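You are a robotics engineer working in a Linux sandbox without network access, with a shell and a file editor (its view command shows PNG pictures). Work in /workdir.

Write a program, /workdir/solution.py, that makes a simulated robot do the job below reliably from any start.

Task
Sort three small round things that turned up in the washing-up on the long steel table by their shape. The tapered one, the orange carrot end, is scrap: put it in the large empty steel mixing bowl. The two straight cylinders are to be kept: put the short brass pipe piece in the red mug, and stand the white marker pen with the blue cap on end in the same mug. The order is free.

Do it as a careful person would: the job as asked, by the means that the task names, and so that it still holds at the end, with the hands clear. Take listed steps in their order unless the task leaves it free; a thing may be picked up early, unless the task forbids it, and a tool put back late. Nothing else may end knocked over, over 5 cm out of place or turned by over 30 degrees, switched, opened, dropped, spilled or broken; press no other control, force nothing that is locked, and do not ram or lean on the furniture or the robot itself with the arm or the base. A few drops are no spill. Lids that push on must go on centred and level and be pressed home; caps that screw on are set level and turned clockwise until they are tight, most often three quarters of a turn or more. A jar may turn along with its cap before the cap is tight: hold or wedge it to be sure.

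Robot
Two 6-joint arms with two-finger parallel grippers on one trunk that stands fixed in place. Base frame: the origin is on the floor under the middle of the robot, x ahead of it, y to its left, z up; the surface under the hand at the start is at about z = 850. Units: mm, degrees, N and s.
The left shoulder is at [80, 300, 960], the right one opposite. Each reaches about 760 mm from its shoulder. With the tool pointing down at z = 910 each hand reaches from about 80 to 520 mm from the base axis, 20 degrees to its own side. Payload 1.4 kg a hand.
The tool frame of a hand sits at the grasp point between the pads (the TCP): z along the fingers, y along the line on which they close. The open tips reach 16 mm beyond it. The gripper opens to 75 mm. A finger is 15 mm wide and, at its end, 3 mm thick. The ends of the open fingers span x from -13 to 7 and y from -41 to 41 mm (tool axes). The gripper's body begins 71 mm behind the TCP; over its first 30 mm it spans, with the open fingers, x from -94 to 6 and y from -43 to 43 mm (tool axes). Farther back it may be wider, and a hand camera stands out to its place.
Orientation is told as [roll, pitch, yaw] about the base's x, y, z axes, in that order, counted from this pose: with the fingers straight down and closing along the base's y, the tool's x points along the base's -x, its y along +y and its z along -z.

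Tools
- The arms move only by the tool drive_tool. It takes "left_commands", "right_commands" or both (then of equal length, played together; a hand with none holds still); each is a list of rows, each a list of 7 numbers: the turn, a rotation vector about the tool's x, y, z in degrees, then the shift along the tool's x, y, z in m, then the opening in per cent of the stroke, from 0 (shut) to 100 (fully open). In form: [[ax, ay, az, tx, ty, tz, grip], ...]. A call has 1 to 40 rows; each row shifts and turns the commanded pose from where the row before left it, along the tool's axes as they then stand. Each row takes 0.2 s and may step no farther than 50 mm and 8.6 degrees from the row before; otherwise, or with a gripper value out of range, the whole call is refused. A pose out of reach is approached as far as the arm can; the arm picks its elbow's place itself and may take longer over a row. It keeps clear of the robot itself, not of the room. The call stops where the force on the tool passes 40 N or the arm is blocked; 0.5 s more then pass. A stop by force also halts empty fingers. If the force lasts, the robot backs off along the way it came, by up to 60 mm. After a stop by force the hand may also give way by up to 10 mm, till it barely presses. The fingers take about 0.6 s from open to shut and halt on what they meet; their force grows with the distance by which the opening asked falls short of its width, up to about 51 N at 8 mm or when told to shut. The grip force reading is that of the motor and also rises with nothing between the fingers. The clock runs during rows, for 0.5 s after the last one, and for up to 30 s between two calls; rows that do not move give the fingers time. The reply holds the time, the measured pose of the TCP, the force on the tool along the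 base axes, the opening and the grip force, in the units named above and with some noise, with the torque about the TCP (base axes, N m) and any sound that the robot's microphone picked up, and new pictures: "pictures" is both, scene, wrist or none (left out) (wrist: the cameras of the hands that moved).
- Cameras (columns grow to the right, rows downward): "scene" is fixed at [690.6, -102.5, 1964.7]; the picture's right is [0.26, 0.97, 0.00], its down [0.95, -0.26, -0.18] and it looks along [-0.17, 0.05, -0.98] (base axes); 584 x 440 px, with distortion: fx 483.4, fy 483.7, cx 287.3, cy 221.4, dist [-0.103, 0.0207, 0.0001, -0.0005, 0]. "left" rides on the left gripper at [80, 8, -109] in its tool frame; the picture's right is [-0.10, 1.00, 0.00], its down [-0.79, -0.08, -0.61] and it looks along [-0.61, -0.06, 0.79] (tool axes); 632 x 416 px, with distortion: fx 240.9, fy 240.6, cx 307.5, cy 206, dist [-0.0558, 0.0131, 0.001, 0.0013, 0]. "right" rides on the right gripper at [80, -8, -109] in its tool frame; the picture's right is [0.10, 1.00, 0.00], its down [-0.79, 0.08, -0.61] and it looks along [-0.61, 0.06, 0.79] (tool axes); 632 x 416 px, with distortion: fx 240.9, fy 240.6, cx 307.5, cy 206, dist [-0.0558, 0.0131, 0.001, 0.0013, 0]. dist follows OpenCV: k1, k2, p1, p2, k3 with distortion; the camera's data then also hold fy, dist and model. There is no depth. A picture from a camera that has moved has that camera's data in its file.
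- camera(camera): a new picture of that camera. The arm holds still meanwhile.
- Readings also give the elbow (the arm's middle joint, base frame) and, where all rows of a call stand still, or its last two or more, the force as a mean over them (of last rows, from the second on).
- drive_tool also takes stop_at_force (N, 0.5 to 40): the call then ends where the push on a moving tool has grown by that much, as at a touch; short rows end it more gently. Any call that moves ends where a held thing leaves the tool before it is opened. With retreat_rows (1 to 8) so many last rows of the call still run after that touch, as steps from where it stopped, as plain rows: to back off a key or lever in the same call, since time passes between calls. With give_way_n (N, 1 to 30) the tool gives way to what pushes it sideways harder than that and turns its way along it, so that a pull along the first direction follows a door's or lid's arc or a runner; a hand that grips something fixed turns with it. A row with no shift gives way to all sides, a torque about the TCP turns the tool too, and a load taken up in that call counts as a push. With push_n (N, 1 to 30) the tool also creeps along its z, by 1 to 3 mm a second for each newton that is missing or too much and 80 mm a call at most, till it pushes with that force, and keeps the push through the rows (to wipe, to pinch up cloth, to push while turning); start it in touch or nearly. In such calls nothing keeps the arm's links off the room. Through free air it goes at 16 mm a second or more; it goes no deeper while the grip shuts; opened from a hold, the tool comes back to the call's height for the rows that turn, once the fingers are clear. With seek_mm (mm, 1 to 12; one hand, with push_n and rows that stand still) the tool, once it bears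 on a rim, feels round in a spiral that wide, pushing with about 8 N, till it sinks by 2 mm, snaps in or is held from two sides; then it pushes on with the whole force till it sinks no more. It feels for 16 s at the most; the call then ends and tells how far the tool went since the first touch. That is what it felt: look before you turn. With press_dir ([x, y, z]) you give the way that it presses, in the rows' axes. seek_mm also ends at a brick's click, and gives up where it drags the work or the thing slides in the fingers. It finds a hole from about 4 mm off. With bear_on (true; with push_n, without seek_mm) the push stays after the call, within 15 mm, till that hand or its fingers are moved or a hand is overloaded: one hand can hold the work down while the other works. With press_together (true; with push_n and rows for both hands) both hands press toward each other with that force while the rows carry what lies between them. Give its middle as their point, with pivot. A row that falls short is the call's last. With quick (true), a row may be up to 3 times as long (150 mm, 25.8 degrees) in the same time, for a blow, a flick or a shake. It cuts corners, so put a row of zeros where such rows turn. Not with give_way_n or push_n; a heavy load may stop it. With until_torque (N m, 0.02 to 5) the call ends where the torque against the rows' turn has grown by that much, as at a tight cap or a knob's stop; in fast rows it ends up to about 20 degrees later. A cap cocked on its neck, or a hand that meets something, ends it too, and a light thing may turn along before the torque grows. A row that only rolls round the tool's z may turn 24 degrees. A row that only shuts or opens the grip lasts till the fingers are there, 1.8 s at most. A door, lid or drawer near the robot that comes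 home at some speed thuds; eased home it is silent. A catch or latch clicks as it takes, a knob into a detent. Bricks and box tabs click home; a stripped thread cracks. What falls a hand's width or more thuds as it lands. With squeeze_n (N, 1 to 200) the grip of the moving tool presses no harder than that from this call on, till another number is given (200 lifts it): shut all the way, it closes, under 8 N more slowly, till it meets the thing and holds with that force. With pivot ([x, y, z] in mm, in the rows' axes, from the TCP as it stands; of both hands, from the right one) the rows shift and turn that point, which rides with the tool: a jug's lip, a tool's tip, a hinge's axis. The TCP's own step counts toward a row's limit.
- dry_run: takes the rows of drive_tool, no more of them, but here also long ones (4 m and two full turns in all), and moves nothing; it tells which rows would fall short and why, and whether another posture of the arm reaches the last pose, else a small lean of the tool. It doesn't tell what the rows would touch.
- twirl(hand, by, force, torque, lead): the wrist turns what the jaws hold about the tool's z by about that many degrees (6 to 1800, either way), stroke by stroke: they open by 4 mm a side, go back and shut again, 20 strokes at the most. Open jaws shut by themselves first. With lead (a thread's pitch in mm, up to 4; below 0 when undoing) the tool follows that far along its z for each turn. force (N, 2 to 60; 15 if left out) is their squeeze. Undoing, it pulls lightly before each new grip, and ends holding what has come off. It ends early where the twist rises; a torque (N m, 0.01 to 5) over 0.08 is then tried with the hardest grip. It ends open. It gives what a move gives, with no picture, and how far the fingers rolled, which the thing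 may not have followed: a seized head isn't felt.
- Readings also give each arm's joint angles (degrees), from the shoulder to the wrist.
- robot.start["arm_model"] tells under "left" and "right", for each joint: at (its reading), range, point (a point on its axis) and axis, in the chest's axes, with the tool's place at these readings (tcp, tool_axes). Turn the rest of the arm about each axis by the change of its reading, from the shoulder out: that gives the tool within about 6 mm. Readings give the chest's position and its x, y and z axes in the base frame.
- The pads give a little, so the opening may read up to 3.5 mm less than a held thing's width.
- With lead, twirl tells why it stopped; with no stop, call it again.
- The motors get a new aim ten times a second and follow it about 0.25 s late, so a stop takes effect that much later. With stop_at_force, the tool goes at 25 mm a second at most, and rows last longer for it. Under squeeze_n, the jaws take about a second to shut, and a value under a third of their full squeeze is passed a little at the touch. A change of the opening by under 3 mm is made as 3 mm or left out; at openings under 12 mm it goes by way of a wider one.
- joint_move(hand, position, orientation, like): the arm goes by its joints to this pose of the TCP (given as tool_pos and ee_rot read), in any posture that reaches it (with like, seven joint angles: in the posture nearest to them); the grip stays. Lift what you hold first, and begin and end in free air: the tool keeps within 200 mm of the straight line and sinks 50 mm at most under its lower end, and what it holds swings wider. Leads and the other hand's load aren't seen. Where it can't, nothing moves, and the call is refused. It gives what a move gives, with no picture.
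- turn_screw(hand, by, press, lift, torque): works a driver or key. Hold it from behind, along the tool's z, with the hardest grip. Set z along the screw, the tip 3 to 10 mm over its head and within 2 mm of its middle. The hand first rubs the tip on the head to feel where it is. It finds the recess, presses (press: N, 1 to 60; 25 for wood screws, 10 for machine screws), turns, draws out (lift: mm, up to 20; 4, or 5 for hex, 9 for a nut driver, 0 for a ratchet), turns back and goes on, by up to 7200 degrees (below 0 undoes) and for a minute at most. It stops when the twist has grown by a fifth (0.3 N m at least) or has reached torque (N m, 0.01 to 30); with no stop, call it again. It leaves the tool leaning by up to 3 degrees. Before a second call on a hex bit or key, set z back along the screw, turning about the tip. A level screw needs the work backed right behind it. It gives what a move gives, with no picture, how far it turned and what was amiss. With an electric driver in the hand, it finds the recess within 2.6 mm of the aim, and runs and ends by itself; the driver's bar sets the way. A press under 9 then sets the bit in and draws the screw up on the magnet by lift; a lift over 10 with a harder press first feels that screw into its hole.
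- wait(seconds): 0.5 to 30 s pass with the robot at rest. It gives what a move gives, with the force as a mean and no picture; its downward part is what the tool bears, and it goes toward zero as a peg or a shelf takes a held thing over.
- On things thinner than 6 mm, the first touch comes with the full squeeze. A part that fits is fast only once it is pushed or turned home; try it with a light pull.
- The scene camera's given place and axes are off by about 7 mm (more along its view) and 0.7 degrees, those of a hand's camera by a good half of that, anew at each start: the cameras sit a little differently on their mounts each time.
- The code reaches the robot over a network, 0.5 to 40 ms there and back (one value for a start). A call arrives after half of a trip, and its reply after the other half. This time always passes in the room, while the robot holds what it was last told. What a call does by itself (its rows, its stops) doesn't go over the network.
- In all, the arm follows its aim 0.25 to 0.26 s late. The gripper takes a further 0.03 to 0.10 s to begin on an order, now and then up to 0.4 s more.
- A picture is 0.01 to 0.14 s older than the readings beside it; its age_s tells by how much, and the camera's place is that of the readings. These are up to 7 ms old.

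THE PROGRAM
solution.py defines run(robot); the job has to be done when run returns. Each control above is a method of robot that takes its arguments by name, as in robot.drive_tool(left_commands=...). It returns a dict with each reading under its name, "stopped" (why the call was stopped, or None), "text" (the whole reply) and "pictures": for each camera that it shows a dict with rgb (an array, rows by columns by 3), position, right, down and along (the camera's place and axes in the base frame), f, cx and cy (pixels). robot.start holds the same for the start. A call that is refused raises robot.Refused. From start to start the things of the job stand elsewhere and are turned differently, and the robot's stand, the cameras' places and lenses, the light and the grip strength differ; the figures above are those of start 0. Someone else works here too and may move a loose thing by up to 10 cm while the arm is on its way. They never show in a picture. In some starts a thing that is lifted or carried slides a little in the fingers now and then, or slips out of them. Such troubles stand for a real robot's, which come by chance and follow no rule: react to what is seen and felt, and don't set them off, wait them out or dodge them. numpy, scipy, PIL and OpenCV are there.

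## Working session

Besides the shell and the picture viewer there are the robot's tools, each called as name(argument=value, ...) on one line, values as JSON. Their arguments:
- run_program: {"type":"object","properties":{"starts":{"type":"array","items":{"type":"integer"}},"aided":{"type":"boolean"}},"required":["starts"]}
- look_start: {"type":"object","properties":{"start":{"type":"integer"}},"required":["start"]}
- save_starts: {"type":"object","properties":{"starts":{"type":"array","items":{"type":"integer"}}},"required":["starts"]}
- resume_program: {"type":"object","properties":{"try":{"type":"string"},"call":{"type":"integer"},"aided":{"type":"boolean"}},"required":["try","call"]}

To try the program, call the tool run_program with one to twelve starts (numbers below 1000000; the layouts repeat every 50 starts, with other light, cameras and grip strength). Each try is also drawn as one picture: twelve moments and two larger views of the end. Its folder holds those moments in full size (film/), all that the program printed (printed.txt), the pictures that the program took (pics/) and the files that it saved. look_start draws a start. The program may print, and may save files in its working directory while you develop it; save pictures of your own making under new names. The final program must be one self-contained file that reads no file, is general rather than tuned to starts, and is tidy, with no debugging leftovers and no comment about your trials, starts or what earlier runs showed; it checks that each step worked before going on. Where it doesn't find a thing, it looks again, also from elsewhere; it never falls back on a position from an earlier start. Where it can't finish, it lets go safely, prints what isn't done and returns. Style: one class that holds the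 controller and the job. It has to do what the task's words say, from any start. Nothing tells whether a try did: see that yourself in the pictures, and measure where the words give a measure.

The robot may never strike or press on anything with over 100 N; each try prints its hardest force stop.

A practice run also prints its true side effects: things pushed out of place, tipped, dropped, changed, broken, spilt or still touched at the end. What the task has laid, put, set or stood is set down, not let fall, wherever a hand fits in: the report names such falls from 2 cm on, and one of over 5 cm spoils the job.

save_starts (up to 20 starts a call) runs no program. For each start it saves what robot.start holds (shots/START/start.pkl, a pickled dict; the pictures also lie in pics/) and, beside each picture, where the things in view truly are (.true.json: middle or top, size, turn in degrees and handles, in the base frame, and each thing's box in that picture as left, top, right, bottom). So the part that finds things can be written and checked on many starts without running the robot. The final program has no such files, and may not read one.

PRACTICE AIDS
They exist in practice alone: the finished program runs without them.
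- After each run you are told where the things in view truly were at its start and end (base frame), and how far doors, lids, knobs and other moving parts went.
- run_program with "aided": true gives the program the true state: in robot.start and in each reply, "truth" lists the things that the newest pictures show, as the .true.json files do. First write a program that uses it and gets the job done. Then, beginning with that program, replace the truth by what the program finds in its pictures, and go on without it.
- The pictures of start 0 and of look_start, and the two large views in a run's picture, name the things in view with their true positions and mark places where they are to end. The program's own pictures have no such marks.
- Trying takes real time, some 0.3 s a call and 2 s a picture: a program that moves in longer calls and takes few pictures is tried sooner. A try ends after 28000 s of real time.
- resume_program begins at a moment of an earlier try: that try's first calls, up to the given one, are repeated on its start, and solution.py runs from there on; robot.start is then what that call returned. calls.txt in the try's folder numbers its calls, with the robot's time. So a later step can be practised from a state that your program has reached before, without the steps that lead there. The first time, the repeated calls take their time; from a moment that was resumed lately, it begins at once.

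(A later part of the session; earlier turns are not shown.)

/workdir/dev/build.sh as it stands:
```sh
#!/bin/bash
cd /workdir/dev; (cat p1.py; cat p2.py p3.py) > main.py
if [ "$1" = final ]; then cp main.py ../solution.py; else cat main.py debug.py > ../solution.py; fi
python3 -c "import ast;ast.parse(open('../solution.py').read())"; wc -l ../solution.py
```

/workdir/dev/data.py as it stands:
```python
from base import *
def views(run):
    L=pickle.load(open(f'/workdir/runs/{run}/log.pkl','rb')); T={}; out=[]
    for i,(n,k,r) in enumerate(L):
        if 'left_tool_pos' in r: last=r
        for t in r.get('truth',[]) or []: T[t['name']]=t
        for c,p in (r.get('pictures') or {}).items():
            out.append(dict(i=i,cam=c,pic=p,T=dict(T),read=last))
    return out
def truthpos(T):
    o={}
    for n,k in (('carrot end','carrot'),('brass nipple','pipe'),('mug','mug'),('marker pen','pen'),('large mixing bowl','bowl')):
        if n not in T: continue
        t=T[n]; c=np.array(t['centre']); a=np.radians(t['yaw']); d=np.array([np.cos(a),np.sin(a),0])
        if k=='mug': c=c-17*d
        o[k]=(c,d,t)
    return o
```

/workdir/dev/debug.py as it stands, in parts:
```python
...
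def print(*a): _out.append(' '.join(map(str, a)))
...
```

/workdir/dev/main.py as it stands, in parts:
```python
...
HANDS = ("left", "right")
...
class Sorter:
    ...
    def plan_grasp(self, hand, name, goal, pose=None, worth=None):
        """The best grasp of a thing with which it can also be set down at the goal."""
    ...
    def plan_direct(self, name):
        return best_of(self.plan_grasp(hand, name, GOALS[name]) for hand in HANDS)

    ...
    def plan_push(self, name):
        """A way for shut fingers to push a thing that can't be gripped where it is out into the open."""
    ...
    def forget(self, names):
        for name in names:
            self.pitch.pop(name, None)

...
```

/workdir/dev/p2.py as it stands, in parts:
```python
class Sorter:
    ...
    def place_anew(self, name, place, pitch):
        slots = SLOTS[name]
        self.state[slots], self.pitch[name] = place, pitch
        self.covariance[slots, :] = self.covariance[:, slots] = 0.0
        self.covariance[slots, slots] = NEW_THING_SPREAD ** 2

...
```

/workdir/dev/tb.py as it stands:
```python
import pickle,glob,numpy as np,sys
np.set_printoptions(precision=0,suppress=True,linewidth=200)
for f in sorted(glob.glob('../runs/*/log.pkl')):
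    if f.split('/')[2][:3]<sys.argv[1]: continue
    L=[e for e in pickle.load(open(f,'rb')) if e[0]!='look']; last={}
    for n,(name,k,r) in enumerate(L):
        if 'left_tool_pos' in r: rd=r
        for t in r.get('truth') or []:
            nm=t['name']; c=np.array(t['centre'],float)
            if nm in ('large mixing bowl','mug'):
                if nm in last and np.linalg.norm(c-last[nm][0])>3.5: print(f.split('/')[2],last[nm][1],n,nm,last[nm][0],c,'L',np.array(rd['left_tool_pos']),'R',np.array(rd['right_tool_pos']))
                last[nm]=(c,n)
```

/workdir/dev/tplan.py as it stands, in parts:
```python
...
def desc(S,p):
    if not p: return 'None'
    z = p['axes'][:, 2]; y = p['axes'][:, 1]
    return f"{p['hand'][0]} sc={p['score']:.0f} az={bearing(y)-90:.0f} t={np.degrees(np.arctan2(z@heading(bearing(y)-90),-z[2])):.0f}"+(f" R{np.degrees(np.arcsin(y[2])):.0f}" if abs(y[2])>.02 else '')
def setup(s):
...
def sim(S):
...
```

```bash
cd /workdir/dev; python3 tmv.py 024 2>&1 | cut -c1-200 | tail -30; python3 tb.py 024 | cut -c1-200; grep -n "" ../runs/024_start63/out.txt | cut -c1-220 | sed -n '/APPROACH left pen/,$p' | head -75
```

```text
024_start63 159 158 marker pen [585. 288. 859.] -> [568. 269. 859.] d 25 depth 116.0 near 47
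024_start63 165 SLIP [('left', array([548., 325., 939.]))]
024_start63 187 SLIP [('left', array([561., 338., 918.]))]
024_start64 94 93 brass nipple [579.  30. 870.] -> [622. -14. 870.] d 62 depth 122.0 near 69
024_start64 95 94 brass nipple [622. -14. 870.] -> [639. -32. 870.] d 25 depth 139.0 near 99
024_start69 137 136 marker pen [591. 265. 859.] -> [576. 244. 859.] d 26 depth 126.0 near 50
024_start73 134 133 marker pen [566. 196. 859.] -> [546. 171. 859.] d 32 depth 96.0 near 45
024_start72 111 112 mug [662.  46. 896.] [665.  44. 896.] L [690.  39. 950.] R [ 372. -517. 1148.]
79:[146] APPROACH left pen->mug sc=16.1 p=[546.7 322.  868.6] az=-248 tilt=-12 way=[-3.3  8.4 64.4] q=[  12.   48.   65.   64.  -13. -100.] op=66.2 yaw=0.0 stroke=None
80:    route left n=64 clear=[59. 67. 62. 47. 33. 29. 35. 53. 67. 77. 65.] (0.5s)
81:[150] t=330 look left gone=[] unsure=[] pen[-2.5  3.9] (0.7s)
82:[154] t=335 look left gone=[] unsure=[] pen[-2.5  3.9] (0.6s)
83:[158] t=339 look left gone=[] unsure=[] pen[-2.6  4. ] (0.7s)
84:    settle tol=1.5 n=0 bias=[ 0.9 -0.8  0.9] miss=[-0.5 -1.  -0.3] rot=[-0.   0.1 -0.1]
85:  -> True
86:[159] opening left 0 -> 22.6 f=26.9
87:[164] t=348 look left gone=[] unsure=[] | held c=[44.   0.  18.1] ax=[-97.8   0.  -20.8] op=18.1 err=[-12.7   3.5  52.2] true=[573. 282. 874.] (3.7s)
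88:Setback: a move of the right arm ended early (stopped in row 1 (left hand): the held thing left the tool; the commanded pose is now the measured one)
89:[166] opening left 28 -> 28.1 f=0.1
90:    route left n=64 clear=[72. 89. 75. 64. 49. 35. 37. 43. 55. 57. 66.] (0.4s)
91:[170] t=369 look scene gone=[] unsure=[] carrot[-1.7  3. ] mug[-3.5  3.3] (0.2s)
92:    mug masses {'pipe': array([12., -2.])} true [ 11.2  -2.3 -19. ]
93:[170] t=369 look scene gone=[] unsure=[] carrot[-1.6  3. ] mug[-3.5  3.3] pen[-3.6  4.2] (0.4s)
94:[170] PLAN (0.5s)
95:[171] opening left 42 -> 42.2 f=0.0
96:[171] APPROACH left pen->mug sc=25.0 p=[561.8 334.3 868.3] az=-251 tilt=-18 way=[-4.4 12.8 63.6] q=[ 14.  54.  56.  67. -19. -94.] op=42.2 yaw=0.0 stroke=None
97:    route left n=67 clear=[67. 55. 57. 48. 45. 38. 52. 59. 69. 72. 66. 50.] (0.5s)
98:[175] t=388 look left gone=[] unsure=[] pen[-3.3  3.8] (0.6s)
99:[178] t=392 look left gone=[] unsure=[] pen[-3.2  3.6] (0.7s)
100:[181] t=395 look left gone=[] unsure=[] pen[-3.4  3.8] (0.8s)
101:    settle tol=1.5 n=2 bias=[-1.  -0.3  0.9] miss=[-1.  -0.1 -0.5] rot=[-0.1  0.3 -0.1]
102:  -> True
103:[184] opening left 0 -> 18.9 f=27.9
104:Setback: a move of the left arm ended early (stopped in row 4 (left hand): the held thing left the tool; the commanded pose is now the measured one)
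105:[188] opening left 28 -> 28.1 f=0.0
106:    route left n=68 clear=[70. 74. 68. 60. 46. 33. 34. 39. 51. 63. 69. 74.] (0.5s)
107:[193] t=423 look scene gone=[] unsure=[] carrot[-1.6  3. ] mug[-3.4  3.4] (0.2s)
108:    mug masses {'pipe': array([12., -2.])} true [ 11.2  -2.3 -19. ]
109:[193] t=423 look scene gone=[] unsure=[] carrot[-1.6  3. ] mug[-3.4  3.4] pen[-3.1  4.5] (0.4s)
110:[193] PLAN (0.7s)
111:[194] opening left 42 -> 42.2 f=0.0
112:[194] APPROACH left pen->mug sc=30.4 p=[531.9 339.3 869. ] az=-245 tilt=0 way=[ 0.  0. 65.] q=[  10.   46.   66.   67.   -1. -104.] op=42.2 yaw=0.0 stroke=None
113:    route left n=66 clear=[69. 59. 56. 47. 39. 37. 53. 73. 87. 78. 63.] (0.5s)
114:[198] t=442 look left gone=[] unsure=[] pen[-2.5  3.8] (0.6s)
115:[201] t=445 look left gone=[] unsure=[] pen[-2.3  3.9] (0.6s)
116:[204] t=449 look left gone=[] unsure=[] pen[-1.9  4.1] (0.6s)
117:    settle tol=1.5 n=0 bias=[0.6 0.1 0.8] miss=[ 0.3 -0.6  1.1] rot=[ 0.  -0.5 -0.1]
118:  -> True
119:[205] opening left 0 -> 22.6 f=26.2
120:[210] t=457 look left gone=[] unsure=[] | held c=[45.  0.  9.] ax=[-100.    0.    0.] op=22.2 err=[-3.8  3.7  0.2] true=[556. 294. 924.] (3.6s)
121:[211] opening right 75 -> 74.7 f=0.0
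122:    route right n=55 clear=[48. 48. 57. 46. 46. 47. 48. 57. 53. 60. 73.] (0.4s)
123:[214] t=474 look right gone=[] unsure=[] mug[-3.6  3.7] | held c=[45.  0.  9.] ax=[-100.    0.    0.] op=22.2 err=[-3.5  2.8  0.4] true=[556. 295. 924.] (0.4s)
124:[214] APPROACH left mug-> sc=18.9 p=[623.4  94.4 968.7] az=-18 tilt=80 way=[ 16.7 -18.6 105. ] q=[-21.  31. 104. -36.   2.   1.] op=None yaw=0.0 stroke=None
125:    route left n=70 clear=[65. 73. 81. 87. 82. 73. 64. 37. 47. 36.] (0.8s)
126:[218] t=492 look left gone=[] unsure=[] | held c=[42.3 -1.8  9.8] ax=[-100.    -0.2   -0.1] op=22.2 err=[-4.6  2.5  2.3] true=[ 647.   70. 1027.] (0.3s)
127:[219] t=492 look right gone=[] unsure=[] mug[-3.5  3.7] | held c=[42.3 -1.8  9.8] ax=[-100.    -0.2   -0.1] op=22.2 err=[-4.6  2.5  2.3] true=[ 647.   70. 1027.] (0.2s)
128:    SIDE c=[45.6 -1.8  9.2] ax=[-100.    -0.2   -2.6] foot=[  1.2  -2.9 103.5] relerr=[-2.3 -0.9 -0.8] (0.0s)
129:[223] t=497 look left gone=[] unsure=['mug'] | held c=[44.2 -1.8  9.2] ax=[-100.    -0.3   -2.7] op=22.2 err=[-4.6  2.9  0.7] true=[629.  91. 976.] (0.3s)
130:[224] t=497 look right gone=[] unsure=[] mug[-3.6  3.8] | held c=[44.2 -1.8  9.2] ax=[-100.    -0.3   -2.7] op=22.2 err=[-4.5  3.   0.7] true=[629.  91. 976.] (0.2s)
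131:    SIDE c=[45.6 -1.8  9. ] ax=[-100.    -0.2   -2.7] foot=[-15.2  18.1  52.6] relerr=[-1.3 -0.7 -0.6] (0.0s)
132:  -> True
133:[229] t=502 look right gone=[] unsure=[] mug[-2.8  3.9] | held c=[45.6 -1.8  9. ] ax=[-100.    -0.2   -2.7] op=22.2 err=[-5.5  1.6 -0.8] true=[629.  91. 927.] (0.2s)
134:    SIDE c=[44.5 -1.8  9.1] ax=[-100.    -0.2   -3. ] foot=[-14.5  16.1   4.3] relerr=[-2.6 -2.4  0.2] (0.0s)
135:[230] opening left 38 -> 38.5 f=0.0
136:    route left n=36 clear=[ 21.  43.  75. 116. 128. 141. 142. 111.  83.  56.  50.  55.] (0.3s)
137:    route right n=51 clear=[78. 50. 50. 41. 38. 35. 49. 61. 62. 50. 49.] (0.4s)
138:[241] t=532 look scene gone=[] unsure=[] carrot[-1.6  3.1] (0.1s)
139:    mug masses {'pipe': array([ 5.2, -4.8]), 'pen': array([0., 0.])} true [ 12.2  -2.3 -19. ]
140:[241] t=532 look scene gone=[] unsure=[] carrot[-1.6  3.1] (0.2s)
```

```bash
cd /workdir/dev; ./build.sh final; cp p1.py p1.v6; cp p2.py p2.v6; cp p3.py p3.v6; cd ..; grep -nE "truth|pickle|open\(|debug|start [0-9]|trial" solution.py; tail -5 solution.py; md5sum solution.py
```

```text
1613 ../solution.py
        self.give_up()


def run(robot):
    Sorter(robot).work()
e7047e48ab6f11062cebfe33ae806436  solution.py
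```

run_program(starts=[30,31,32,33,34,35,36,37,38,39])

```text
start 30: the simulator could not run this start; take another

start 31: the program ran to its end; ended at 449 s after 219 calls; force stops 0; side effects: none; picture: runs/025_start31/film.png
truly, at the start (base frame, mm): carrot end middle [543.0, -8.0, 867.0], turned 75.0 degrees; large mixing bowl middle [558.0, -275.0, 908.0], turned -90.0 degrees; brass nipple middle [639.0, 14.0, 870.0], turned -60.0 degrees; mug middle [605.0, 126.0, 896.0], turned -93.0 degrees; marker pen middle [643.0, 302.0, 859.0], turned -53.0 degrees; stemmed glass middle [715.0, -455.0, 918.0], turned -90.0 degrees; brass stand middle [762.0, -195.0, 970.0], turned -82.0 degrees; long tongs middle [494.0, -627.0, 863.0], turned -77.0 degrees; teaspoon middle [815.0, -341.0, 971.0], turned -86.0 degrees; table spoon middle [820.0, -305.0, 1000.0], turned -110.0 degrees; serving spoon middle [687.0, -549.0, 1004.0], turned 99.0 degrees; table fork middle [820.0, -316.0, 986.0], turned -96.0 degrees; tongs arm middle [543.0, -640.0, 860.0], turned to -0.0 degrees (shut 0.0, open 14.0); serving spoon middle [650.0, -572.0, 993.0], turned 136.0 degrees; table fork middle [811.0, -352.0, 1004.0], turned -68.0 degrees; griddle turner middle [573.0, -645.0, 996.0], turned -75.0 degrees
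truly, at the end (base frame, mm): carrot end middle [553.0, -278.0, 871.0], turned 39.0 degrees; large mixing bowl middle [558.0, -275.0, 908.0], turned -90.0 degrees; brass nipple middle [610.0, 142.0, 877.0], turned -95.0 degrees; mug middle [605.0, 126.0, 896.0], turned -93.0 degrees; marker pen middle [584.0, 144.0, 924.0], turned -38.0 degrees; griddle turner middle [573.0, -645.0, 996.0], turned -75.0 degrees; serving spoon middle [634.0, -607.0, 1000.0], turned 119.0 degrees; sanitiser spray middle [550.0, 620.0, 985.0], turned 0.0 degrees; serving spoon middle [650.0, -572.0, 993.0], turned 136.0 degrees; serving spoon middle [658.0, -634.0, 997.0], turned 92.0 degrees; long tongs middle [494.0, -627.0, 863.0], turned -77.0 degrees; serving spoon middle [687.0, -549.0, 1004.0], turned 99.0 degrees; tongs arm middle [543.0, -640.0, 860.0], turned to -0.0 degrees (shut 0.0, open 14.0); serving spoon middle [699.0, -575.0, 983.0], turned 75.0 degrees; serving spoon middle [685.0, -657.0, 1000.0], turned -66.0 degrees; serving spoon middle [722.0, -644.0, 996.0], turned -10.0 degrees
truly, parts that move: tongs arm turns from 0 (shut) to 14 (open) degrees: -0 at the start, -0 to -0 on the way, -0 at the end; sanitiser spray trigger turns from 0 (shut) to 20 (open) degrees: -0 at the start, -0 to -0 on the way, -0 at the end

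start 32: the program ran to its end; ended at 371 s after 175 calls; force stops 0; side effects: none; picture: runs/025_start32/film.png
truly, at the start (base frame, mm): carrot end middle [462.0, 20.0, 867.0], turned -134.0 degrees; large mixing bowl middle [558.0, -225.0, 908.0], turned -90.0 degrees; brass nipple middle [538.0, 159.0, 870.0], turned -177.0 degrees; mug middle [632.0, 101.0, 896.0], turned 63.0 degrees; marker pen middle [561.0, 252.0, 859.0], turned -135.0 degrees; long tongs middle [494.0, -577.0, 863.0], turned -77.0 degrees; tongs arm middle [543.0, -590.0, 860.0], turned to -0.0 degrees (shut 0.0, open 14.0); griddle turner middle [573.0, -595.0, 996.0], turned -75.0 degrees; sanitiser spray middle [550.0, 670.0, 985.0], turned 0.0 degrees; serving spoon middle [650.0, -522.0, 993.0], turned 136.0 degrees; serving spoon middle [634.0, -557.0, 1000.0], turned 119.0 degrees; stemmed glass middle [715.0, -405.0, 918.0], turned -90.0 degrees; serving spoon middle [687.0, -499.0, 1004.0], turned 99.0 degrees; tall steel pot middle [691.0, -549.0, 950.0], turned -90.0 degrees; serving spoon middle [658.0, -584.0, 997.0], turned 92.0 degrees
truly, at the end (base frame, mm): carrot end middle [556.0, -226.0, 871.0], turned -146.0 degrees; large mixing bowl middle [558.0, -225.0, 908.0], turned -90.0 degrees; brass nipple middle [634.0, 82.0, 877.0], turned -112.0 degrees; mug middle [632.0, 101.0, 896.0], turned 63.0 degrees; marker pen middle [605.0, 96.0, 924.0], turned -123.0 degrees; griddle turner middle [573.0, -595.0, 996.0], turned -75.0 degrees; serving spoon middle [634.0, -557.0, 1000.0], turned 119.0 degrees; serving spoon middle [650.0, -522.0, 993.0], turned 136.0 degrees; sanitiser spray middle [550.0, 670.0, 985.0], turned 0.0 degrees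; serving spoon middle [658.0, -584.0, 997.0], turned 92.0 degrees; long tongs middle [494.0, -577.0, 863.0], turned -77.0 degrees; serving spoon middle [687.0, -499.0, 1004.0], turned 99.0 degrees; serving spoon middle [685.0, -607.0, 1000.0], turned -66.0 degrees; tongs arm middle [543.0, -590.0, 860.0], turned to -0.0 degrees (shut 0.0, open 14.0); serving spoon middle [699.0, -525.0, 983.0], turned 75.0 degrees; serving spoon middle [722.0, -594.0, 996.0], turned -10.0 degrees
truly, parts that move: tongs arm turns from 0 (shut) to 14 (open) degrees: -0 at the start, -0 to -0 on the way, -0 at the end; sanitiser spray trigger turns from 0 (shut) to 20 (open) degrees: -0 at the start, -0 to -0 on the way, -0 at the end

start 33: the program ran to its end; ended at 626 s after 266 calls; force stops 0; side effects: none; picture: runs/025_start33/film.png
truly, at the start (base frame, mm): carrot end middle [540.0, -106.0, 867.0], turned -83.0 degrees; large mixing bowl middle [558.0, -325.0, 908.0], turned -90.0 degrees; brass nipple middle [488.0, -91.0, 870.0], turned -10.0 degrees; mug middle [618.0, 44.0, 896.0], turned -176.0 degrees; marker pen middle [559.0, 181.0, 859.0], turned 49.0 degrees; brass stand middle [762.0, -245.0, 970.0], turned -82.0 degrees; stemmed glass middle [715.0, -505.0, 918.0], turned -90.0 degrees; sanitiser spray middle [550.0, 570.0, 985.0], turned 0.0 degrees; table spoon middle [820.0, -355.0, 1000.0], turned -110.0 degrees; table fork middle [820.0, -366.0, 986.0], turned -96.0 degrees; table fork middle [811.0, -402.0, 1004.0], turned -68.0 degrees; table spoon middle [827.0, -398.0, 959.0], turned -65.0 degrees; table fork middle [863.0, -379.0, 961.0], turned 114.0 degrees; serving spoon middle [687.0, -599.0, 1004.0], turned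 99.0 degrees; teaspoon middle [829.0, -411.0, 990.0], turned -63.0 degrees; teaspoon middle [847.0, -378.0, 1005.0], turned 86.0 degrees
truly, at the end (base frame, mm): carrot end middle [607.0, -300.0, 871.0], turned 53.0 degrees; large mixing bowl middle [558.0, -325.0, 908.0], turned -90.0 degrees; brass nipple middle [646.0, 36.0, 877.0], turned -23.0 degrees; mug middle [618.0, 44.0, 896.0], turned -176.0 degrees; marker pen middle [619.0, 57.0, 924.0], turned -14.0 degrees; sanitiser spray middle [550.0, 570.0, 985.0], turned 0.0 degrees; griddle turner middle [573.0, -695.0, 996.0], turned -75.0 degrees; serving spoon middle [634.0, -657.0, 1000.0], turned 119.0 degrees; serving spoon middle [650.0, -622.0, 993.0], turned 136.0 degrees; serving spoon middle [687.0, -599.0, 1004.0], turned 99.0 degrees; long tongs middle [494.0, -677.0, 863.0], turned -77.0 degrees; serving spoon middle [699.0, -626.0, 982.0], turned 75.0 degrees; tongs arm middle [543.0, -690.0, 860.0], turned to -0.0 degrees (shut 0.0, open 14.0); serving spoon middle [685.0, -707.0, 1000.0], turned -65.0 degrees; tall steel pot middle [691.0, -649.0, 950.0], turned -90.0 degrees; stemmed glass middle [715.0, -505.0, 918.0], turned -90.0 degrees
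truly, parts that move: tongs arm turns from 0 (shut) to 14 (open) degrees: -0 at the start, -0 to -0 on the way, -0 at the end; sanitiser spray trigger turns from 0 (shut) to 20 (open) degrees: -0 at the start, -0 to -0 on the way, -0 at the end
Setback: a move of the right arm ended early (stopped in row 4 (right hand): the held thing left the tool; the commanded pose is now the measured one)
Setback: a move of the left arm ended early (stopped in row 4 (left hand): the held thing left the tool; the commanded pose is now the measured one)
Setback: no way found to take what is left
Setback: no clear way for the right arm

start 34: the program ran to its end; ended at 440 s after 220 calls; force stops 0; side effects: none; picture: runs/025_start34/film.png
truly, at the start (base frame, mm): carrot end middle [577.0, 22.0, 867.0], turned -116.0 degrees; large mixing bowl middle [608.0, -275.0, 908.0], turned -90.0 degrees; brass nipple middle [578.0, 115.0, 870.0], turned -173.0 degrees; mug middle [695.0, 41.0, 896.0], turned -83.0 degrees; marker pen middle [659.0, 241.0, 859.0], turned -88.0 degrees; sanitiser spray middle [600.0, 620.0, 985.0], turned 0.0 degrees; long tongs middle [544.0, -627.0, 863.0], turned -77.0 degrees; tongs arm middle [593.0, -640.0, 860.0], turned to -0.0 degrees (shut 0.0, open 14.0)
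truly, at the end (base frame, mm): carrot end middle [662.0, -271.0, 871.0], turned -147.0 degrees; large mixing bowl middle [608.0, -275.0, 908.0], turned -90.0 degrees; brass nipple middle [701.0, 49.0, 877.0], turned -121.0 degrees; mug middle [690.0, 42.0, 896.0], turned -84.0 degrees; marker pen middle [668.0, 57.0, 924.0], turned 148.0 degrees; griddle turner middle [623.0, -645.0, 996.0], turned -75.0 degrees; serving spoon middle [684.0, -607.0, 1000.0], turned 119.0 degrees; serving spoon middle [700.0, -572.0, 993.0], turned 136.0 degrees; long tongs middle [544.0, -627.0, 863.0], turned -77.0 degrees; serving spoon middle [708.0, -634.0, 997.0], turned 92.0 degrees; serving spoon middle [737.0, -549.0, 1004.0], turned 99.0 degrees; tongs arm middle [593.0, -640.0, 860.0], turned to -0.0 degrees (shut 0.0, open 14.0); serving spoon middle [749.0, -575.0, 983.0], turned 75.0 degrees; serving spoon middle [735.0, -657.0, 1000.0], turned -66.0 degrees; serving spoon middle [772.0, -644.0, 996.0], turned -10.0 degrees; tall steel pot middle [741.0, -599.0, 950.0], turned -90.0 degrees
truly, parts that move: tongs arm turns from 0 (shut) to 14 (open) degrees: -0 at the start, -0 to -0 on the way, -0 at the end; sanitiser spray trigger turns from 0 (shut) to 20 (open) degrees: -0 at the start, -0 to -0 on the way, -0 at the end

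start 35: the program ran to its end; ended at 946 s after 297 calls; force stops 0; side effects: none; picture: runs/025_start35/film.png
truly, at the start (base frame, mm): carrot end middle [611.0, -8.0, 867.0], turned -94.0 degrees; large mixing bowl middle [558.0, -225.0, 908.0], turned -90.0 degrees; brass nipple middle [505.0, 48.0, 870.0], turned 28.0 degrees; mug middle [599.0, 67.0, 896.0], turned 2.0 degrees; marker pen middle [493.0, 262.0, 859.0], turned 129.0 degrees; long tongs middle [494.0, -577.0, 863.0], turned -77.0 degrees; tongs arm middle [543.0, -590.0, 860.0], turned to -0.0 degrees (shut 0.0, open 14.0); griddle turner middle [573.0, -595.0, 996.0], turned -75.0 degrees; sanitiser spray middle [550.0, 670.0, 985.0], turned 0.0 degrees; serving spoon middle [650.0, -522.0, 993.0], turned 136.0 degrees; serving spoon middle [634.0, -557.0, 1000.0], turned 119.0 degrees; stemmed glass middle [715.0, -405.0, 918.0], turned -90.0 degrees; sanitiser spray trigger middle [513.0, 670.0, 1075.0], turned to -0.0 degrees (shut 0.0, open 20.0); serving spoon middle [687.0, -499.0, 1004.0], turned 99.0 degrees; tall steel pot middle [691.0, -549.0, 950.0], turned -90.0 degrees; serving spoon middle [658.0, -584.0, 997.0], turned 92.0 degrees
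truly, at the end (base frame, mm): carrot end middle [611.0, -8.0, 867.0], turned -94.0 degrees; large mixing bowl middle [558.0, -225.0, 908.0], turned -90.0 degrees; brass nipple middle [551.0, 116.0, 871.0], turned -111.0 degrees; mug middle [576.0, 115.0, 896.0], turned 9.0 degrees; marker pen middle [569.0, 132.0, 924.0], turned -171.0 degrees; sanitiser spray trigger middle [513.0, 670.0, 1075.0], turned to -0.0 degrees (shut 0.0, open 20.0); griddle turner middle [573.0, -595.0, 996.0], turned -75.0 degrees; serving spoon middle [634.0, -557.0, 1000.0], turned 119.0 degrees; serving spoon middle [650.0, -522.0, 993.0], turned 136.0 degrees; serving spoon middle [658.0, -584.0, 997.0], turned 92.0 degrees; sanitiser spray middle [550.0, 670.0, 985.0], turned 0.0 degrees; long tongs middle [494.0, -577.0, 863.0], turned -77.0 degrees; serving spoon middle [687.0, -499.0, 1004.0], turned 99.0 degrees; tongs arm middle [543.0, -590.0, 860.0], turned to -0.0 degrees (shut 0.0, open 14.0); serving spoon middle [685.0, -607.0, 1000.0], turned -66.0 degrees; serving spoon middle [699.0, -525.0, 983.0], turned 75.0 degrees
truly, parts that move: tongs arm turns from 0 (shut) to 14 (open) degrees: -0 at the start, -0 to -0 on the way, -0 at the end; sanitiser spray trigger turns from 0 (shut) to 20 (open) degrees: -0 at the start, -0 to -0 on the way, -0 at the end
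Setback: the mug has moved
Setback: a move of the left arm ended early (stopped in row 4 (left hand): the held thing left the tool; the commanded pose is now the measured one)
Setback: the fingers did not close on the pipe
Setback: the pipe has moved
Setback: the pipe has moved
Setback: a move of the left arm ended early (stopped in row 4 (left hand): the held thing left the tool; the commanded pose is now the measured one)
Setback: the left hand is held up
Setback: no way found to take what is left
Setback: no way found to take what is left
Setback: no way found to take what is left
Setback: no way found to take what is left
Setback: no way found to take what is left
Setback: no way found to take what is left
Setback: no way found to take what is left
Setback: no way found to take what is left
Setback: no way found to take what is left
Setback: no way found to take what is left
Setback: no way found to take what is left
Setback: no way found to take what is left
Not done: the carrot is not in the bowl.

start 36: the program ran to its end; ended at 507 s after 237 calls; force stops 0; side effects: none; picture: runs/025_start36/film.png
truly, at the start (base frame, mm): carrot end middle [505.0, 3.0, 867.0], turned 32.0 degrees; large mixing bowl middle [558.0, -225.0, 908.0], turned -90.0 degrees; brass nipple middle [501.0, 57.0, 870.0], turned -173.0 degrees; mug middle [625.0, 48.0, 896.0], turned -100.0 degrees; marker pen middle [587.0, 295.0, 859.0], turned 96.0 degrees; long tongs middle [494.0, -577.0, 863.0], turned -77.0 degrees; tongs arm middle [543.0, -590.0, 860.0], turned to -0.0 degrees (shut 0.0, open 14.0); griddle turner middle [573.0, -595.0, 996.0], turned -75.0 degrees; sanitiser spray middle [550.0, 670.0, 985.0], turned 0.0 degrees; serving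 spoon middle [650.0, -522.0, 993.0], turned 136.0 degrees; serving spoon middle [634.0, -557.0, 1000.0], turned 119.0 degrees; stemmed glass middle [715.0, -405.0, 918.0], turned -90.0 degrees; serving spoon middle [687.0, -499.0, 1004.0], turned 99.0 degrees; tall steel pot middle [691.0, -549.0, 950.0], turned -90.0 degrees; serving spoon middle [658.0, -584.0, 997.0], turned 92.0 degrees
truly, at the end (base frame, mm): carrot end middle [599.0, -268.0, 871.0], turned -15.0 degrees; large mixing bowl middle [560.0, -235.0, 908.0], turned -89.0 degrees; brass nipple middle [637.0, 61.0, 877.0], turned -138.0 degrees; mug middle [621.0, 49.0, 896.0], turned -102.0 degrees; marker pen middle [601.0, 74.0, 924.0], turned 142.0 degrees; griddle turner middle [573.0, -595.0, 996.0], turned -75.0 degrees; serving spoon middle [634.0, -557.0, 1000.0], turned 119.0 degrees; serving spoon middle [650.0, -522.0, 993.0], turned 136.0 degrees; sanitiser spray middle [550.0, 670.0, 985.0], turned 0.0 degrees; serving spoon middle [658.0, -584.0, 997.0], turned 92.0 degrees; long tongs middle [494.0, -577.0, 863.0], turned -77.0 degrees; serving spoon middle [687.0, -499.0, 1004.0], turned 99.0 degrees; tongs arm middle [543.0, -590.0, 860.0], turned to -0.0 degrees (shut 0.0, open 14.0); serving spoon middle [685.0, -607.0, 1000.0], turned -65.0 degrees; serving spoon middle [699.0, -526.0, 982.0], turned 75.0 degrees; serving spoon middle [722.0, -594.0, 996.0], turned -10.0 degrees
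truly, parts that move: tongs arm turns from 0 (shut) to 14 (open) degrees: -0 at the start, -0 to -0 on the way, -0 at the end; sanitiser spray trigger turns from 0 (shut) to 20 (open) degrees: -0 at the start, -0 to -0 on the way, -0 at the end
Setback: the right hand is held up
Setback: a move of the left arm ended early (stopped in row 11 (left hand): the held thing left the tool; the commanded pose is now the measured one)

start 37: the program ran to its end; ended at 355 s after 168 calls; force stops 0; side effects: none; picture: runs/025_start37/film.png
truly, at the start (base frame, mm): carrot end middle [520.0, -79.0, 867.0], turned 163.0 degrees; large mixing bowl middle [558.0, -325.0, 908.0], turned -90.0 degrees; brass nipple middle [461.0, 76.0, 870.0], turned 13.0 degrees; mug middle [585.0, 27.0, 896.0], turned -158.0 degrees; marker pen middle [548.0, 229.0, 859.0], turned -108.0 degrees; brass stand middle [762.0, -245.0, 970.0], turned -82.0 degrees; stemmed glass middle [715.0, -505.0, 918.0], turned -90.0 degrees; sanitiser spray middle [550.0, 570.0, 985.0], turned 0.0 degrees; table spoon middle [820.0, -355.0, 1000.0], turned -110.0 degrees; sanitiser spray trigger middle [513.0, 570.0, 1075.0], turned to -0.0 degrees (shut 0.0, open 20.0); table fork middle [820.0, -366.0, 986.0], turned -96.0 degrees; teaspoon middle [815.0, -391.0, 971.0], turned -86.0 degrees; table fork middle [811.0, -402.0, 1004.0], turned -68.0 degrees; table spoon middle [827.0, -398.0, 959.0], turned -65.0 degrees; table fork middle [863.0, -379.0, 961.0], turned 114.0 degrees; serving spoon middle [687.0, -599.0, 1004.0], turned 99.0 degrees
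truly, at the end (base frame, mm): carrot end middle [558.0, -327.0, 871.0], turned 139.0 degrees; large mixing bowl middle [558.0, -325.0, 908.0], turned -90.0 degrees; brass nipple middle [615.0, 31.0, 877.0], turned 56.0 degrees; mug middle [586.0, 26.0, 896.0], turned -158.0 degrees; marker pen middle [583.0, 40.0, 924.0], turned -91.0 degrees; sanitiser spray trigger middle [513.0, 570.0, 1075.0], turned to -0.0 degrees (shut 0.0, open 20.0); sanitiser spray middle [550.0, 570.0, 985.0], turned 0.0 degrees; griddle turner middle [573.0, -695.0, 996.0], turned -75.0 degrees; serving spoon middle [634.0, -657.0, 1000.0], turned 119.0 degrees; serving spoon middle [650.0, -622.0, 993.0], turned 136.0 degrees; serving spoon middle [687.0, -599.0, 1004.0], turned 99.0 degrees; serving spoon middle [658.0, -684.0, 997.0], turned 92.0 degrees; long tongs middle [494.0, -677.0, 863.0], turned -77.0 degrees; serving spoon middle [699.0, -625.0, 983.0], turned 75.0 degrees; tongs arm middle [543.0, -690.0, 860.0], turned to -0.0 degrees (shut 0.0, open 14.0); serving spoon middle [685.0, -707.0, 1000.0], turned -66.0 degrees
truly, parts that move: sanitiser spray trigger turns from 0 (shut) to 20 (open) degrees: -0 at the start, -0 to -0 on the way, -0 at the end; tongs arm turns from 0 (shut) to 14 (open) degrees: -0 at the start, -0 to -0 on the way, -0 at the end

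start 38: the program ran to its end; ended at 562 s after 259 calls; force stops 0; side effects: none; picture: runs/025_start38/film.png
truly, at the start (base frame, mm): carrot end middle [523.0, -25.0, 867.0], turned -11.0 degrees; large mixing bowl middle [608.0, -275.0, 908.0], turned -90.0 degrees; brass nipple middle [557.0, 118.0, 870.0], turned -147.0 degrees; mug middle [640.0, 14.0, 896.0], turned -87.0 degrees; marker pen middle [635.0, 209.0, 859.0], turned 82.0 degrees; sanitiser spray middle [600.0, 620.0, 985.0], turned 0.0 degrees; long tongs middle [544.0, -627.0, 863.0], turned -77.0 degrees; tongs arm middle [593.0, -640.0, 860.0], turned to -0.0 degrees (shut 0.0, open 14.0)
truly, at the end (base frame, mm): carrot end middle [662.0, -271.0, 871.0], turned -10.0 degrees; large mixing bowl middle [608.0, -275.0, 908.0], turned -90.0 degrees; brass nipple middle [651.0, 24.0, 877.0], turned -100.0 degrees; mug middle [639.0, 13.0, 896.0], turned -87.0 degrees; marker pen middle [617.0, 30.0, 924.0], turned -36.0 degrees; griddle turner middle [623.0, -645.0, 996.0], turned -75.0 degrees; serving spoon middle [684.0, -607.0, 1000.0], turned 119.0 degrees; serving spoon middle [700.0, -572.0, 993.0], turned 136.0 degrees; long tongs middle [544.0, -627.0, 863.0], turned -77.0 degrees; serving spoon middle [708.0, -634.0, 997.0], turned 92.0 degrees; serving spoon middle [737.0, -549.0, 1004.0], turned 99.0 degrees; serving spoon middle [749.0, -575.0, 983.0], turned 75.0 degrees; serving spoon middle [735.0, -657.0, 1000.0], turned -66.0 degrees; serving spoon middle [772.0, -644.0, 996.0], turned -10.0 degrees; tall steel pot middle [741.0, -599.0, 950.0], turned -90.0 degrees
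truly, parts that move: tongs arm turns from 0 (shut) to 14 (open) degrees: -0 at the start, -0 to -0 on the way, -0 at the end; sanitiser spray trigger turns from 0 (shut) to 20 (open) degrees: -0 at the start, -0 to -0 on the way, -0 at the end
Setback: the pen is not where it was
Setback: the pen is not where it was

start 39: the program ran to its end; ended at 463 s after 221 calls; force stops 0; side effects: none; picture: runs/025_start39/film.png
truly, at the start (base frame, mm): carrot end middle [543.0, -33.0, 867.0], turned -153.0 degrees; large mixing bowl middle [558.0, -275.0, 908.0], turned -90.0 degrees; brass nipple middle [477.0, -32.0, 870.0], turned -36.0 degrees; mug middle [628.0, -10.0, 896.0], turned -87.0 degrees; marker pen middle [539.0, 131.0, 859.0], turned -35.0 degrees; stemmed glass middle [715.0, -455.0, 918.0], turned -90.0 degrees; brass stand middle [762.0, -195.0, 970.0], turned -82.0 degrees; long tongs middle [494.0, -627.0, 863.0], turned -77.0 degrees; teaspoon middle [815.0, -341.0, 971.0], turned -86.0 degrees; table spoon middle [820.0, -305.0, 1000.0], turned -110.0 degrees; serving spoon middle [687.0, -549.0, 1004.0], turned 99.0 degrees; table fork middle [820.0, -316.0, 986.0], turned -96.0 degrees; serving spoon middle [650.0, -572.0, 993.0], turned 136.0 degrees; tongs arm middle [543.0, -640.0, 860.0], turned to -0.0 degrees (shut 0.0, open 14.0); table fork middle [811.0, -352.0, 1004.0], turned -68.0 degrees; griddle turner middle [573.0, -645.0, 996.0], turned -75.0 degrees
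truly, at the end (base frame, mm): carrot end middle [607.0, -276.0, 871.0], turned -140.0 degrees; large mixing bowl middle [558.0, -275.0, 908.0], turned -90.0 degrees; brass nipple middle [637.0, 3.0, 877.0], turned -46.0 degrees; mug middle [628.0, -10.0, 896.0], turned -85.0 degrees; marker pen middle [607.0, 14.0, 924.0], turned -48.0 degrees; griddle turner middle [573.0, -645.0, 996.0], turned -75.0 degrees; serving spoon middle [634.0, -607.0, 1000.0], turned 119.0 degrees; serving spoon middle [650.0, -572.0, 993.0], turned 136.0 degrees; serving spoon middle [658.0, -634.0, 997.0], turned 92.0 degrees; serving spoon middle [687.0, -549.0, 1004.0], turned 99.0 degrees; long tongs middle [494.0, -627.0, 863.0], turned -77.0 degrees; serving spoon middle [699.0, -575.0, 983.0], turned 75.0 degrees; tongs arm middle [543.0, -640.0, 860.0], turned to -0.0 degrees (shut 0.0, open 14.0); serving spoon middle [685.0, -657.0, 1000.0], turned -65.0 degrees; serving spoon middle [722.0, -644.0, 996.0], turned -10.0 degrees; tall steel pot middle [691.0, -599.0, 950.0], turned -90.0 degrees
truly, parts that move: tongs arm turns from 0 (shut) to 14 (open) degrees: -0 at the start, -0 to -0 on the way, -0 at the end; sanitiser spray trigger turns from 0 (shut) to 20 (open) degrees: -0 at the start, -0 to -0 on the way, -0 at the end
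Setback: the pipe has moved
```

View /workdir/runs/025_start35/film.png

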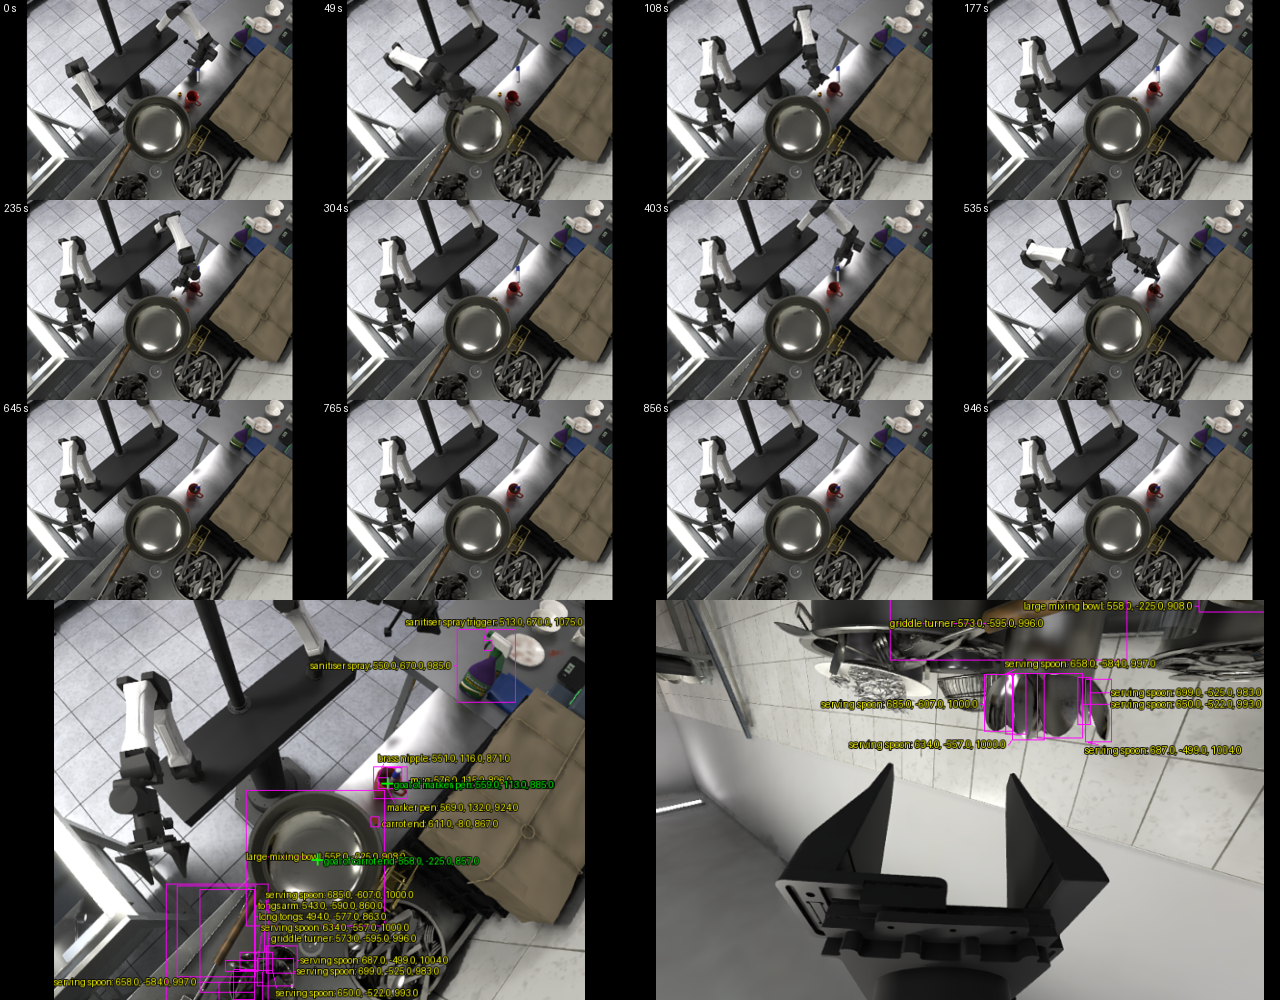

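```bash
cd /workdir/dev; cat tplan.py; echo ------; cat tmc.py; echo -----; cat tcase.py
```

```text
import pickle,json,os,time,sys,numpy as np
exec(open('main.py').read())
from data import truthpos
np.set_printoptions(precision=0,suppress=True,linewidth=200)
class Rb: pass
def desc(S,p):
    if not p: return 'None'
    z = p['axes'][:, 2]; y = p['axes'][:, 1]
    return f"{p['hand'][0]} sc={p['score']:.0f} az={bearing(y)-90:.0f} t={np.degrees(np.arctan2(z@heading(bearing(y)-90),-z[2])):.0f}"+(f" R{np.degrees(np.arcsin(y[2])):.0f}" if abs(y[2])>.02 else '')
def setup(s):
    st=pickle.load(open(f'../shots/{s}/start.pkl','rb')); rb=Rb(); rb.start=st; S=Sorter(rb)
    T=truthpos({t['name']:t for c in ('scene','left') for t in json.load(open(f'../shots/{s}/pics/000_{c}.true.json'))['things']})
    S.bowl=T['bowl'][0][:2]; S.front=S.bowl[0]-108; S.handle=T['mug'][2]['yaw']
    for n in SHAPES: S.place_anew(n,np.r_[T[n][0][:2],T[n][2]['yaw']],0 if n=='pen' else 90)
    S.reading=dict(S.reading)
    def go(hand,q):
        p,a=forward(hand,q); S.reading[hand+'_tool_pos']=p; S.reading[hand+'_ee_rot']=Rotation.from_matrix(a@TOOL_DOWN).as_euler('xyz',degrees=True)
    S.travel=go; S.look=lambda *a:None; S.set_opening=lambda *a:None
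    S.parkall=lambda:[go(h,PARKED*[SIDE[h],1,1,1,1,1]) for h in HANDS]; S.parkall()
    return S
def sim(S):
    line=''
    for _ in range(9):
        if all(S.is_done(n) for n in GOALS): break
        t0=time.time()
        try: p=S.next_plan()
        except RuntimeError: line+=' FAIL '+str([n for n in GOALS if not S.is_done(n)]); break
        n=p['anchor']
        if 'stroke' in p:
            line+=f" | PUSH {n} {desc(S,p)} {p['stroke']} {time.time()-t0:.0f}s"; pl=S.state[SLOTS[n]].copy(); pl[:2]+=PUSH*unit(p['stroke'])[:2]; S.place_anew(n,pl,S.pitch[n]); continue
        if n=='pen' and p['goal']=='mug':
            S.travel(p['hand'],S.joints_for(p['hand'],p['position']+p['way'],p['axes'])); o=OTHER[p['hand']]; S.watch_mug(o); w=S.true_pose(o); line+=f" | W{w[0]} az={bearing(w[1][:,2]):.0f} m={joint_margins(S.joints(o)).min():.0f}"
        d=S.plan_set_down(p['hand'],n,*p['hold'],p['goal']); c=d['position']+d['axes']@p['hold'][0]; ax=d['axes']@p['hold'][1]
        line+=f" | {n}{'' if isinstance(p['goal'],str) else '>'+str(np.array(p['goal'][:3]))} {desc(S,p)} y{p['hold'][1][1]:.1f} / {desc(S,d)[2:]}"+(f" fall={c[2]-877:.0f}" if n=='pipe' else '')+f" {time.time()-t0:.0f}s"
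        S.parkall()
        if p['goal']=='mug': S.in_mug[n]=(c-S.pose('mug')[0])[:2]; S.forget([n])
        else: S.place_anew(n,np.r_[c[:2],bearing(ax)],90*np.round(ax[2]))
    return line
if __name__=='__main__':
  for s in (list(map(int,sys.argv[1:])) or sorted(map(int,os.listdir('../shots')))):
    print(s,sim(setup(s)),flush=True)
------
exec(open('tplan.py').read().split("if __name__")[0])
mode,seed,N=sys.argv[1],int(sys.argv[2]),int(sys.argv[3])
rg=np.random.default_rng(seed); shots=sorted(map(int,os.listdir('../shots')))
for i in range(N):
    s=shots[rg.integers(len(shots))]; S=setup(s)
    name=['pipe','carrot','pen','mug'][rg.integers(4)] if mode=='move' else ['pipe','pipe','carrot','pen'][rg.integers(4)]
    old=S.state[SLOTS[name]].copy(); pitch=S.pitch[name]
    for _ in range(300):
        d=rg.uniform(25,100) if mode=='move' else rg.uniform(0,90)
        pl=old+np.r_[d*heading(rg.uniform(0,360))[:2],0 if mode=='move' else rg.uniform(0,360)]
        if mode!='move': pitch=0
        c,a=S.pose(name,pl,pitch); pts=load_model(name,c,a)[:,:3]
        room=min(g(pts).min() for k,g in S.obstacles().items() if k not in (name,'table') and not (name=='mug' and k=='handle'))
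        if room>(15 if mode=='move' else 0) and c[0]-S.front>(40 if name=='mug' else 12) and np.linalg.norm(c[:2]-S.bowl)>150: break
    else: continue
    S.place_anew(name,pl,pitch); t0=time.time(); 
    for sb in (0,2,4):
        S.setbacks=sb
        try: line=sim(S)
        except TypeError: line=' FAIL setdown'
        if 'FAIL' not in line: break
    print(i,s,name,pl,f"front={S.front:.0f} room={room:.0f} mug={S.pose('mug')[0][:2]} sb={sb} relays={line.count('>')} {time.time()-t0:.0f}s",line[line.find('FAIL'):] if 'FAIL' in line else '',flush=True)
-----
exec(open('tplan.py').read().split("if __name__")[0])
for s,name,pl in [(11,'pipe',[562,-18,33]),(0,'pen',[669,228,91]),(6,'carrot',[483,-142,37]),(23,'carrot',[540,-93,243]),(2,'carrot',[593,-47,191]),(3,'carrot',[612,-108,248]),(11,'carrot',[502,-125,440]),(22,'pipe',[621,116,238]),(15,'pen',[672,235,-88])]:
    S=setup(s); S.place_anew(name,np.array(pl,float),0); print(s,name,pl,'bowl',S.bowl,'mug',S.pose('mug')[0],S.handle,sim(S),flush=True)
```

save_starts(starts=[31,32,33,34,35,36,37,38,39])

```text
shots/31: start.pkl, pics/000_scene.true.json, pics/000_right.true.json, pics/000_left.true.json
shots/32: start.pkl, pics/000_scene.true.json, pics/000_right.true.json, pics/000_left.true.json
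shots/33: start.pkl, pics/000_scene.true.json, pics/000_right.true.json, pics/000_left.true.json
shots/34: start.pkl, pics/000_scene.true.json, pics/000_right.true.json, pics/000_left.true.json
shots/35: start.pkl, pics/000_scene.true.json, pics/000_right.true.json, pics/000_left.true.json
shots/36: start.pkl, pics/000_scene.true.json, pics/000_right.true.json, pics/000_left.true.json
shots/37: start.pkl, pics/000_scene.true.json, pics/000_right.true.json, pics/000_left.true.json
shots/38: start.pkl, pics/000_scene.true.json, pics/000_right.true.json, pics/000_left.true.json
shots/39: start.pkl, pics/000_scene.true.json, pics/000_right.true.json, pics/000_left.true.json
```

```bash
cd /workdir/dev; ls ../shots; ls ../runs/025_start35/pics | grep png | tr '\n' ' '; cat ../runs/025_start35/printed.txt | head -5
```

```text
0
1
10
11
12
13
14
15
16
17
18
19
2
20
21
22
23
24
25
26
27
28
29
3
31
32
33
34
35
36
37
38
39
4
5
6
7
8
000_left.png 000_right.png 000_scene.png 027_scene.png 029_right.png 031_right.png 035_right.png 042_left.png 044_left.png 048_left.png 053_scene.png 058_left.png 064_scene.png 070_left.png 074_left.png 077_left.png 092_scene.png 097_left.png 098_scene.png 101_left.png 102_scene.png 105_left.png 106_scene.png 116_scene.png 122_left.png 123_scene.png 127_left.png 128_scene.png 131_left.png 140_scene.png 146_left.png 147_scene.png 150_left.png 151_scene.png 155_left.png 164_scene.png 170_left.png 176_left.png 177_scene.png 180_left.png 186_left.png 190_left.png 193_left.png 206_scene.png 211_left.png 216_left.png 219_left.png 230_scene.png 235_left.png 241_left.png 245_left.png 248_left.png 255_left.png 260_right.png 266_left.png 267_right.png 272_left.png 273_right.png 286_right.png 287_scene.png 290_right.png 293_left.png 294_right.png 298_left.png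 299_right.png 304_right.png 318_scene.png 319_scene.png 320_scene.png 321_scene.png 322_scene.png 323_scene.png 324_scene.png 325_scene.png 326_scene.png 327_scene.png 328_scene.png 329_scene.png 330_scene.png Setback: the mug has moved
Setback: a move of the left arm ended early (stopped in row 4 (left hand): the held thing left the tool; the commanded pose is now the measured one)
Setback: the fingers did not close on the pipe
Setback: the pipe has moved
Setback: the pipe has moved
```

```bash
cd /workdir/dev; cat > /tmp/c.py <<'E'
exec(open('tplan.py').read().split("if __name__")[0])
for s in range(31,40): print(s,sim(setup(s)),flush=True)
for mug,pen in (((582,66),False),((559,113),False),((559,113),True)):
  for sb in (0,4):
    S=setup(35); S.place_anew('mug',np.r_[mug,0.],90); S.handle=9.; S.forget(['pipe','pen']); S.in_mug={'pipe':np.zeros(2)}; S.setbacks=sb
    if pen: S.in_mug['pen']=np.zeros(2)
    print(mug,pen,sb,[desc(S,S.plan_grasp(h,'carrot','bowl',worth=lambda *k:0.)) for h in HANDS],desc(S,S.plan_direct('carrot')),desc(S,S.plan_push('carrot')),flush=True)
E
python3 /tmp/c.py
```

```text
Traceback (most recent call last):
  File "/tmp/c.py", line 1, in <module>
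    exec(open('tplan.py').read().split("if __name__")[0])
    ~~~~^^^^^^^^^^^^^^^^^^^^^^^^^^^^^^^^^^^^^^^^^^^^^^^^^
  File "<string>", line 3, in <module>
ModuleNotFoundError: No module named 'data'
```

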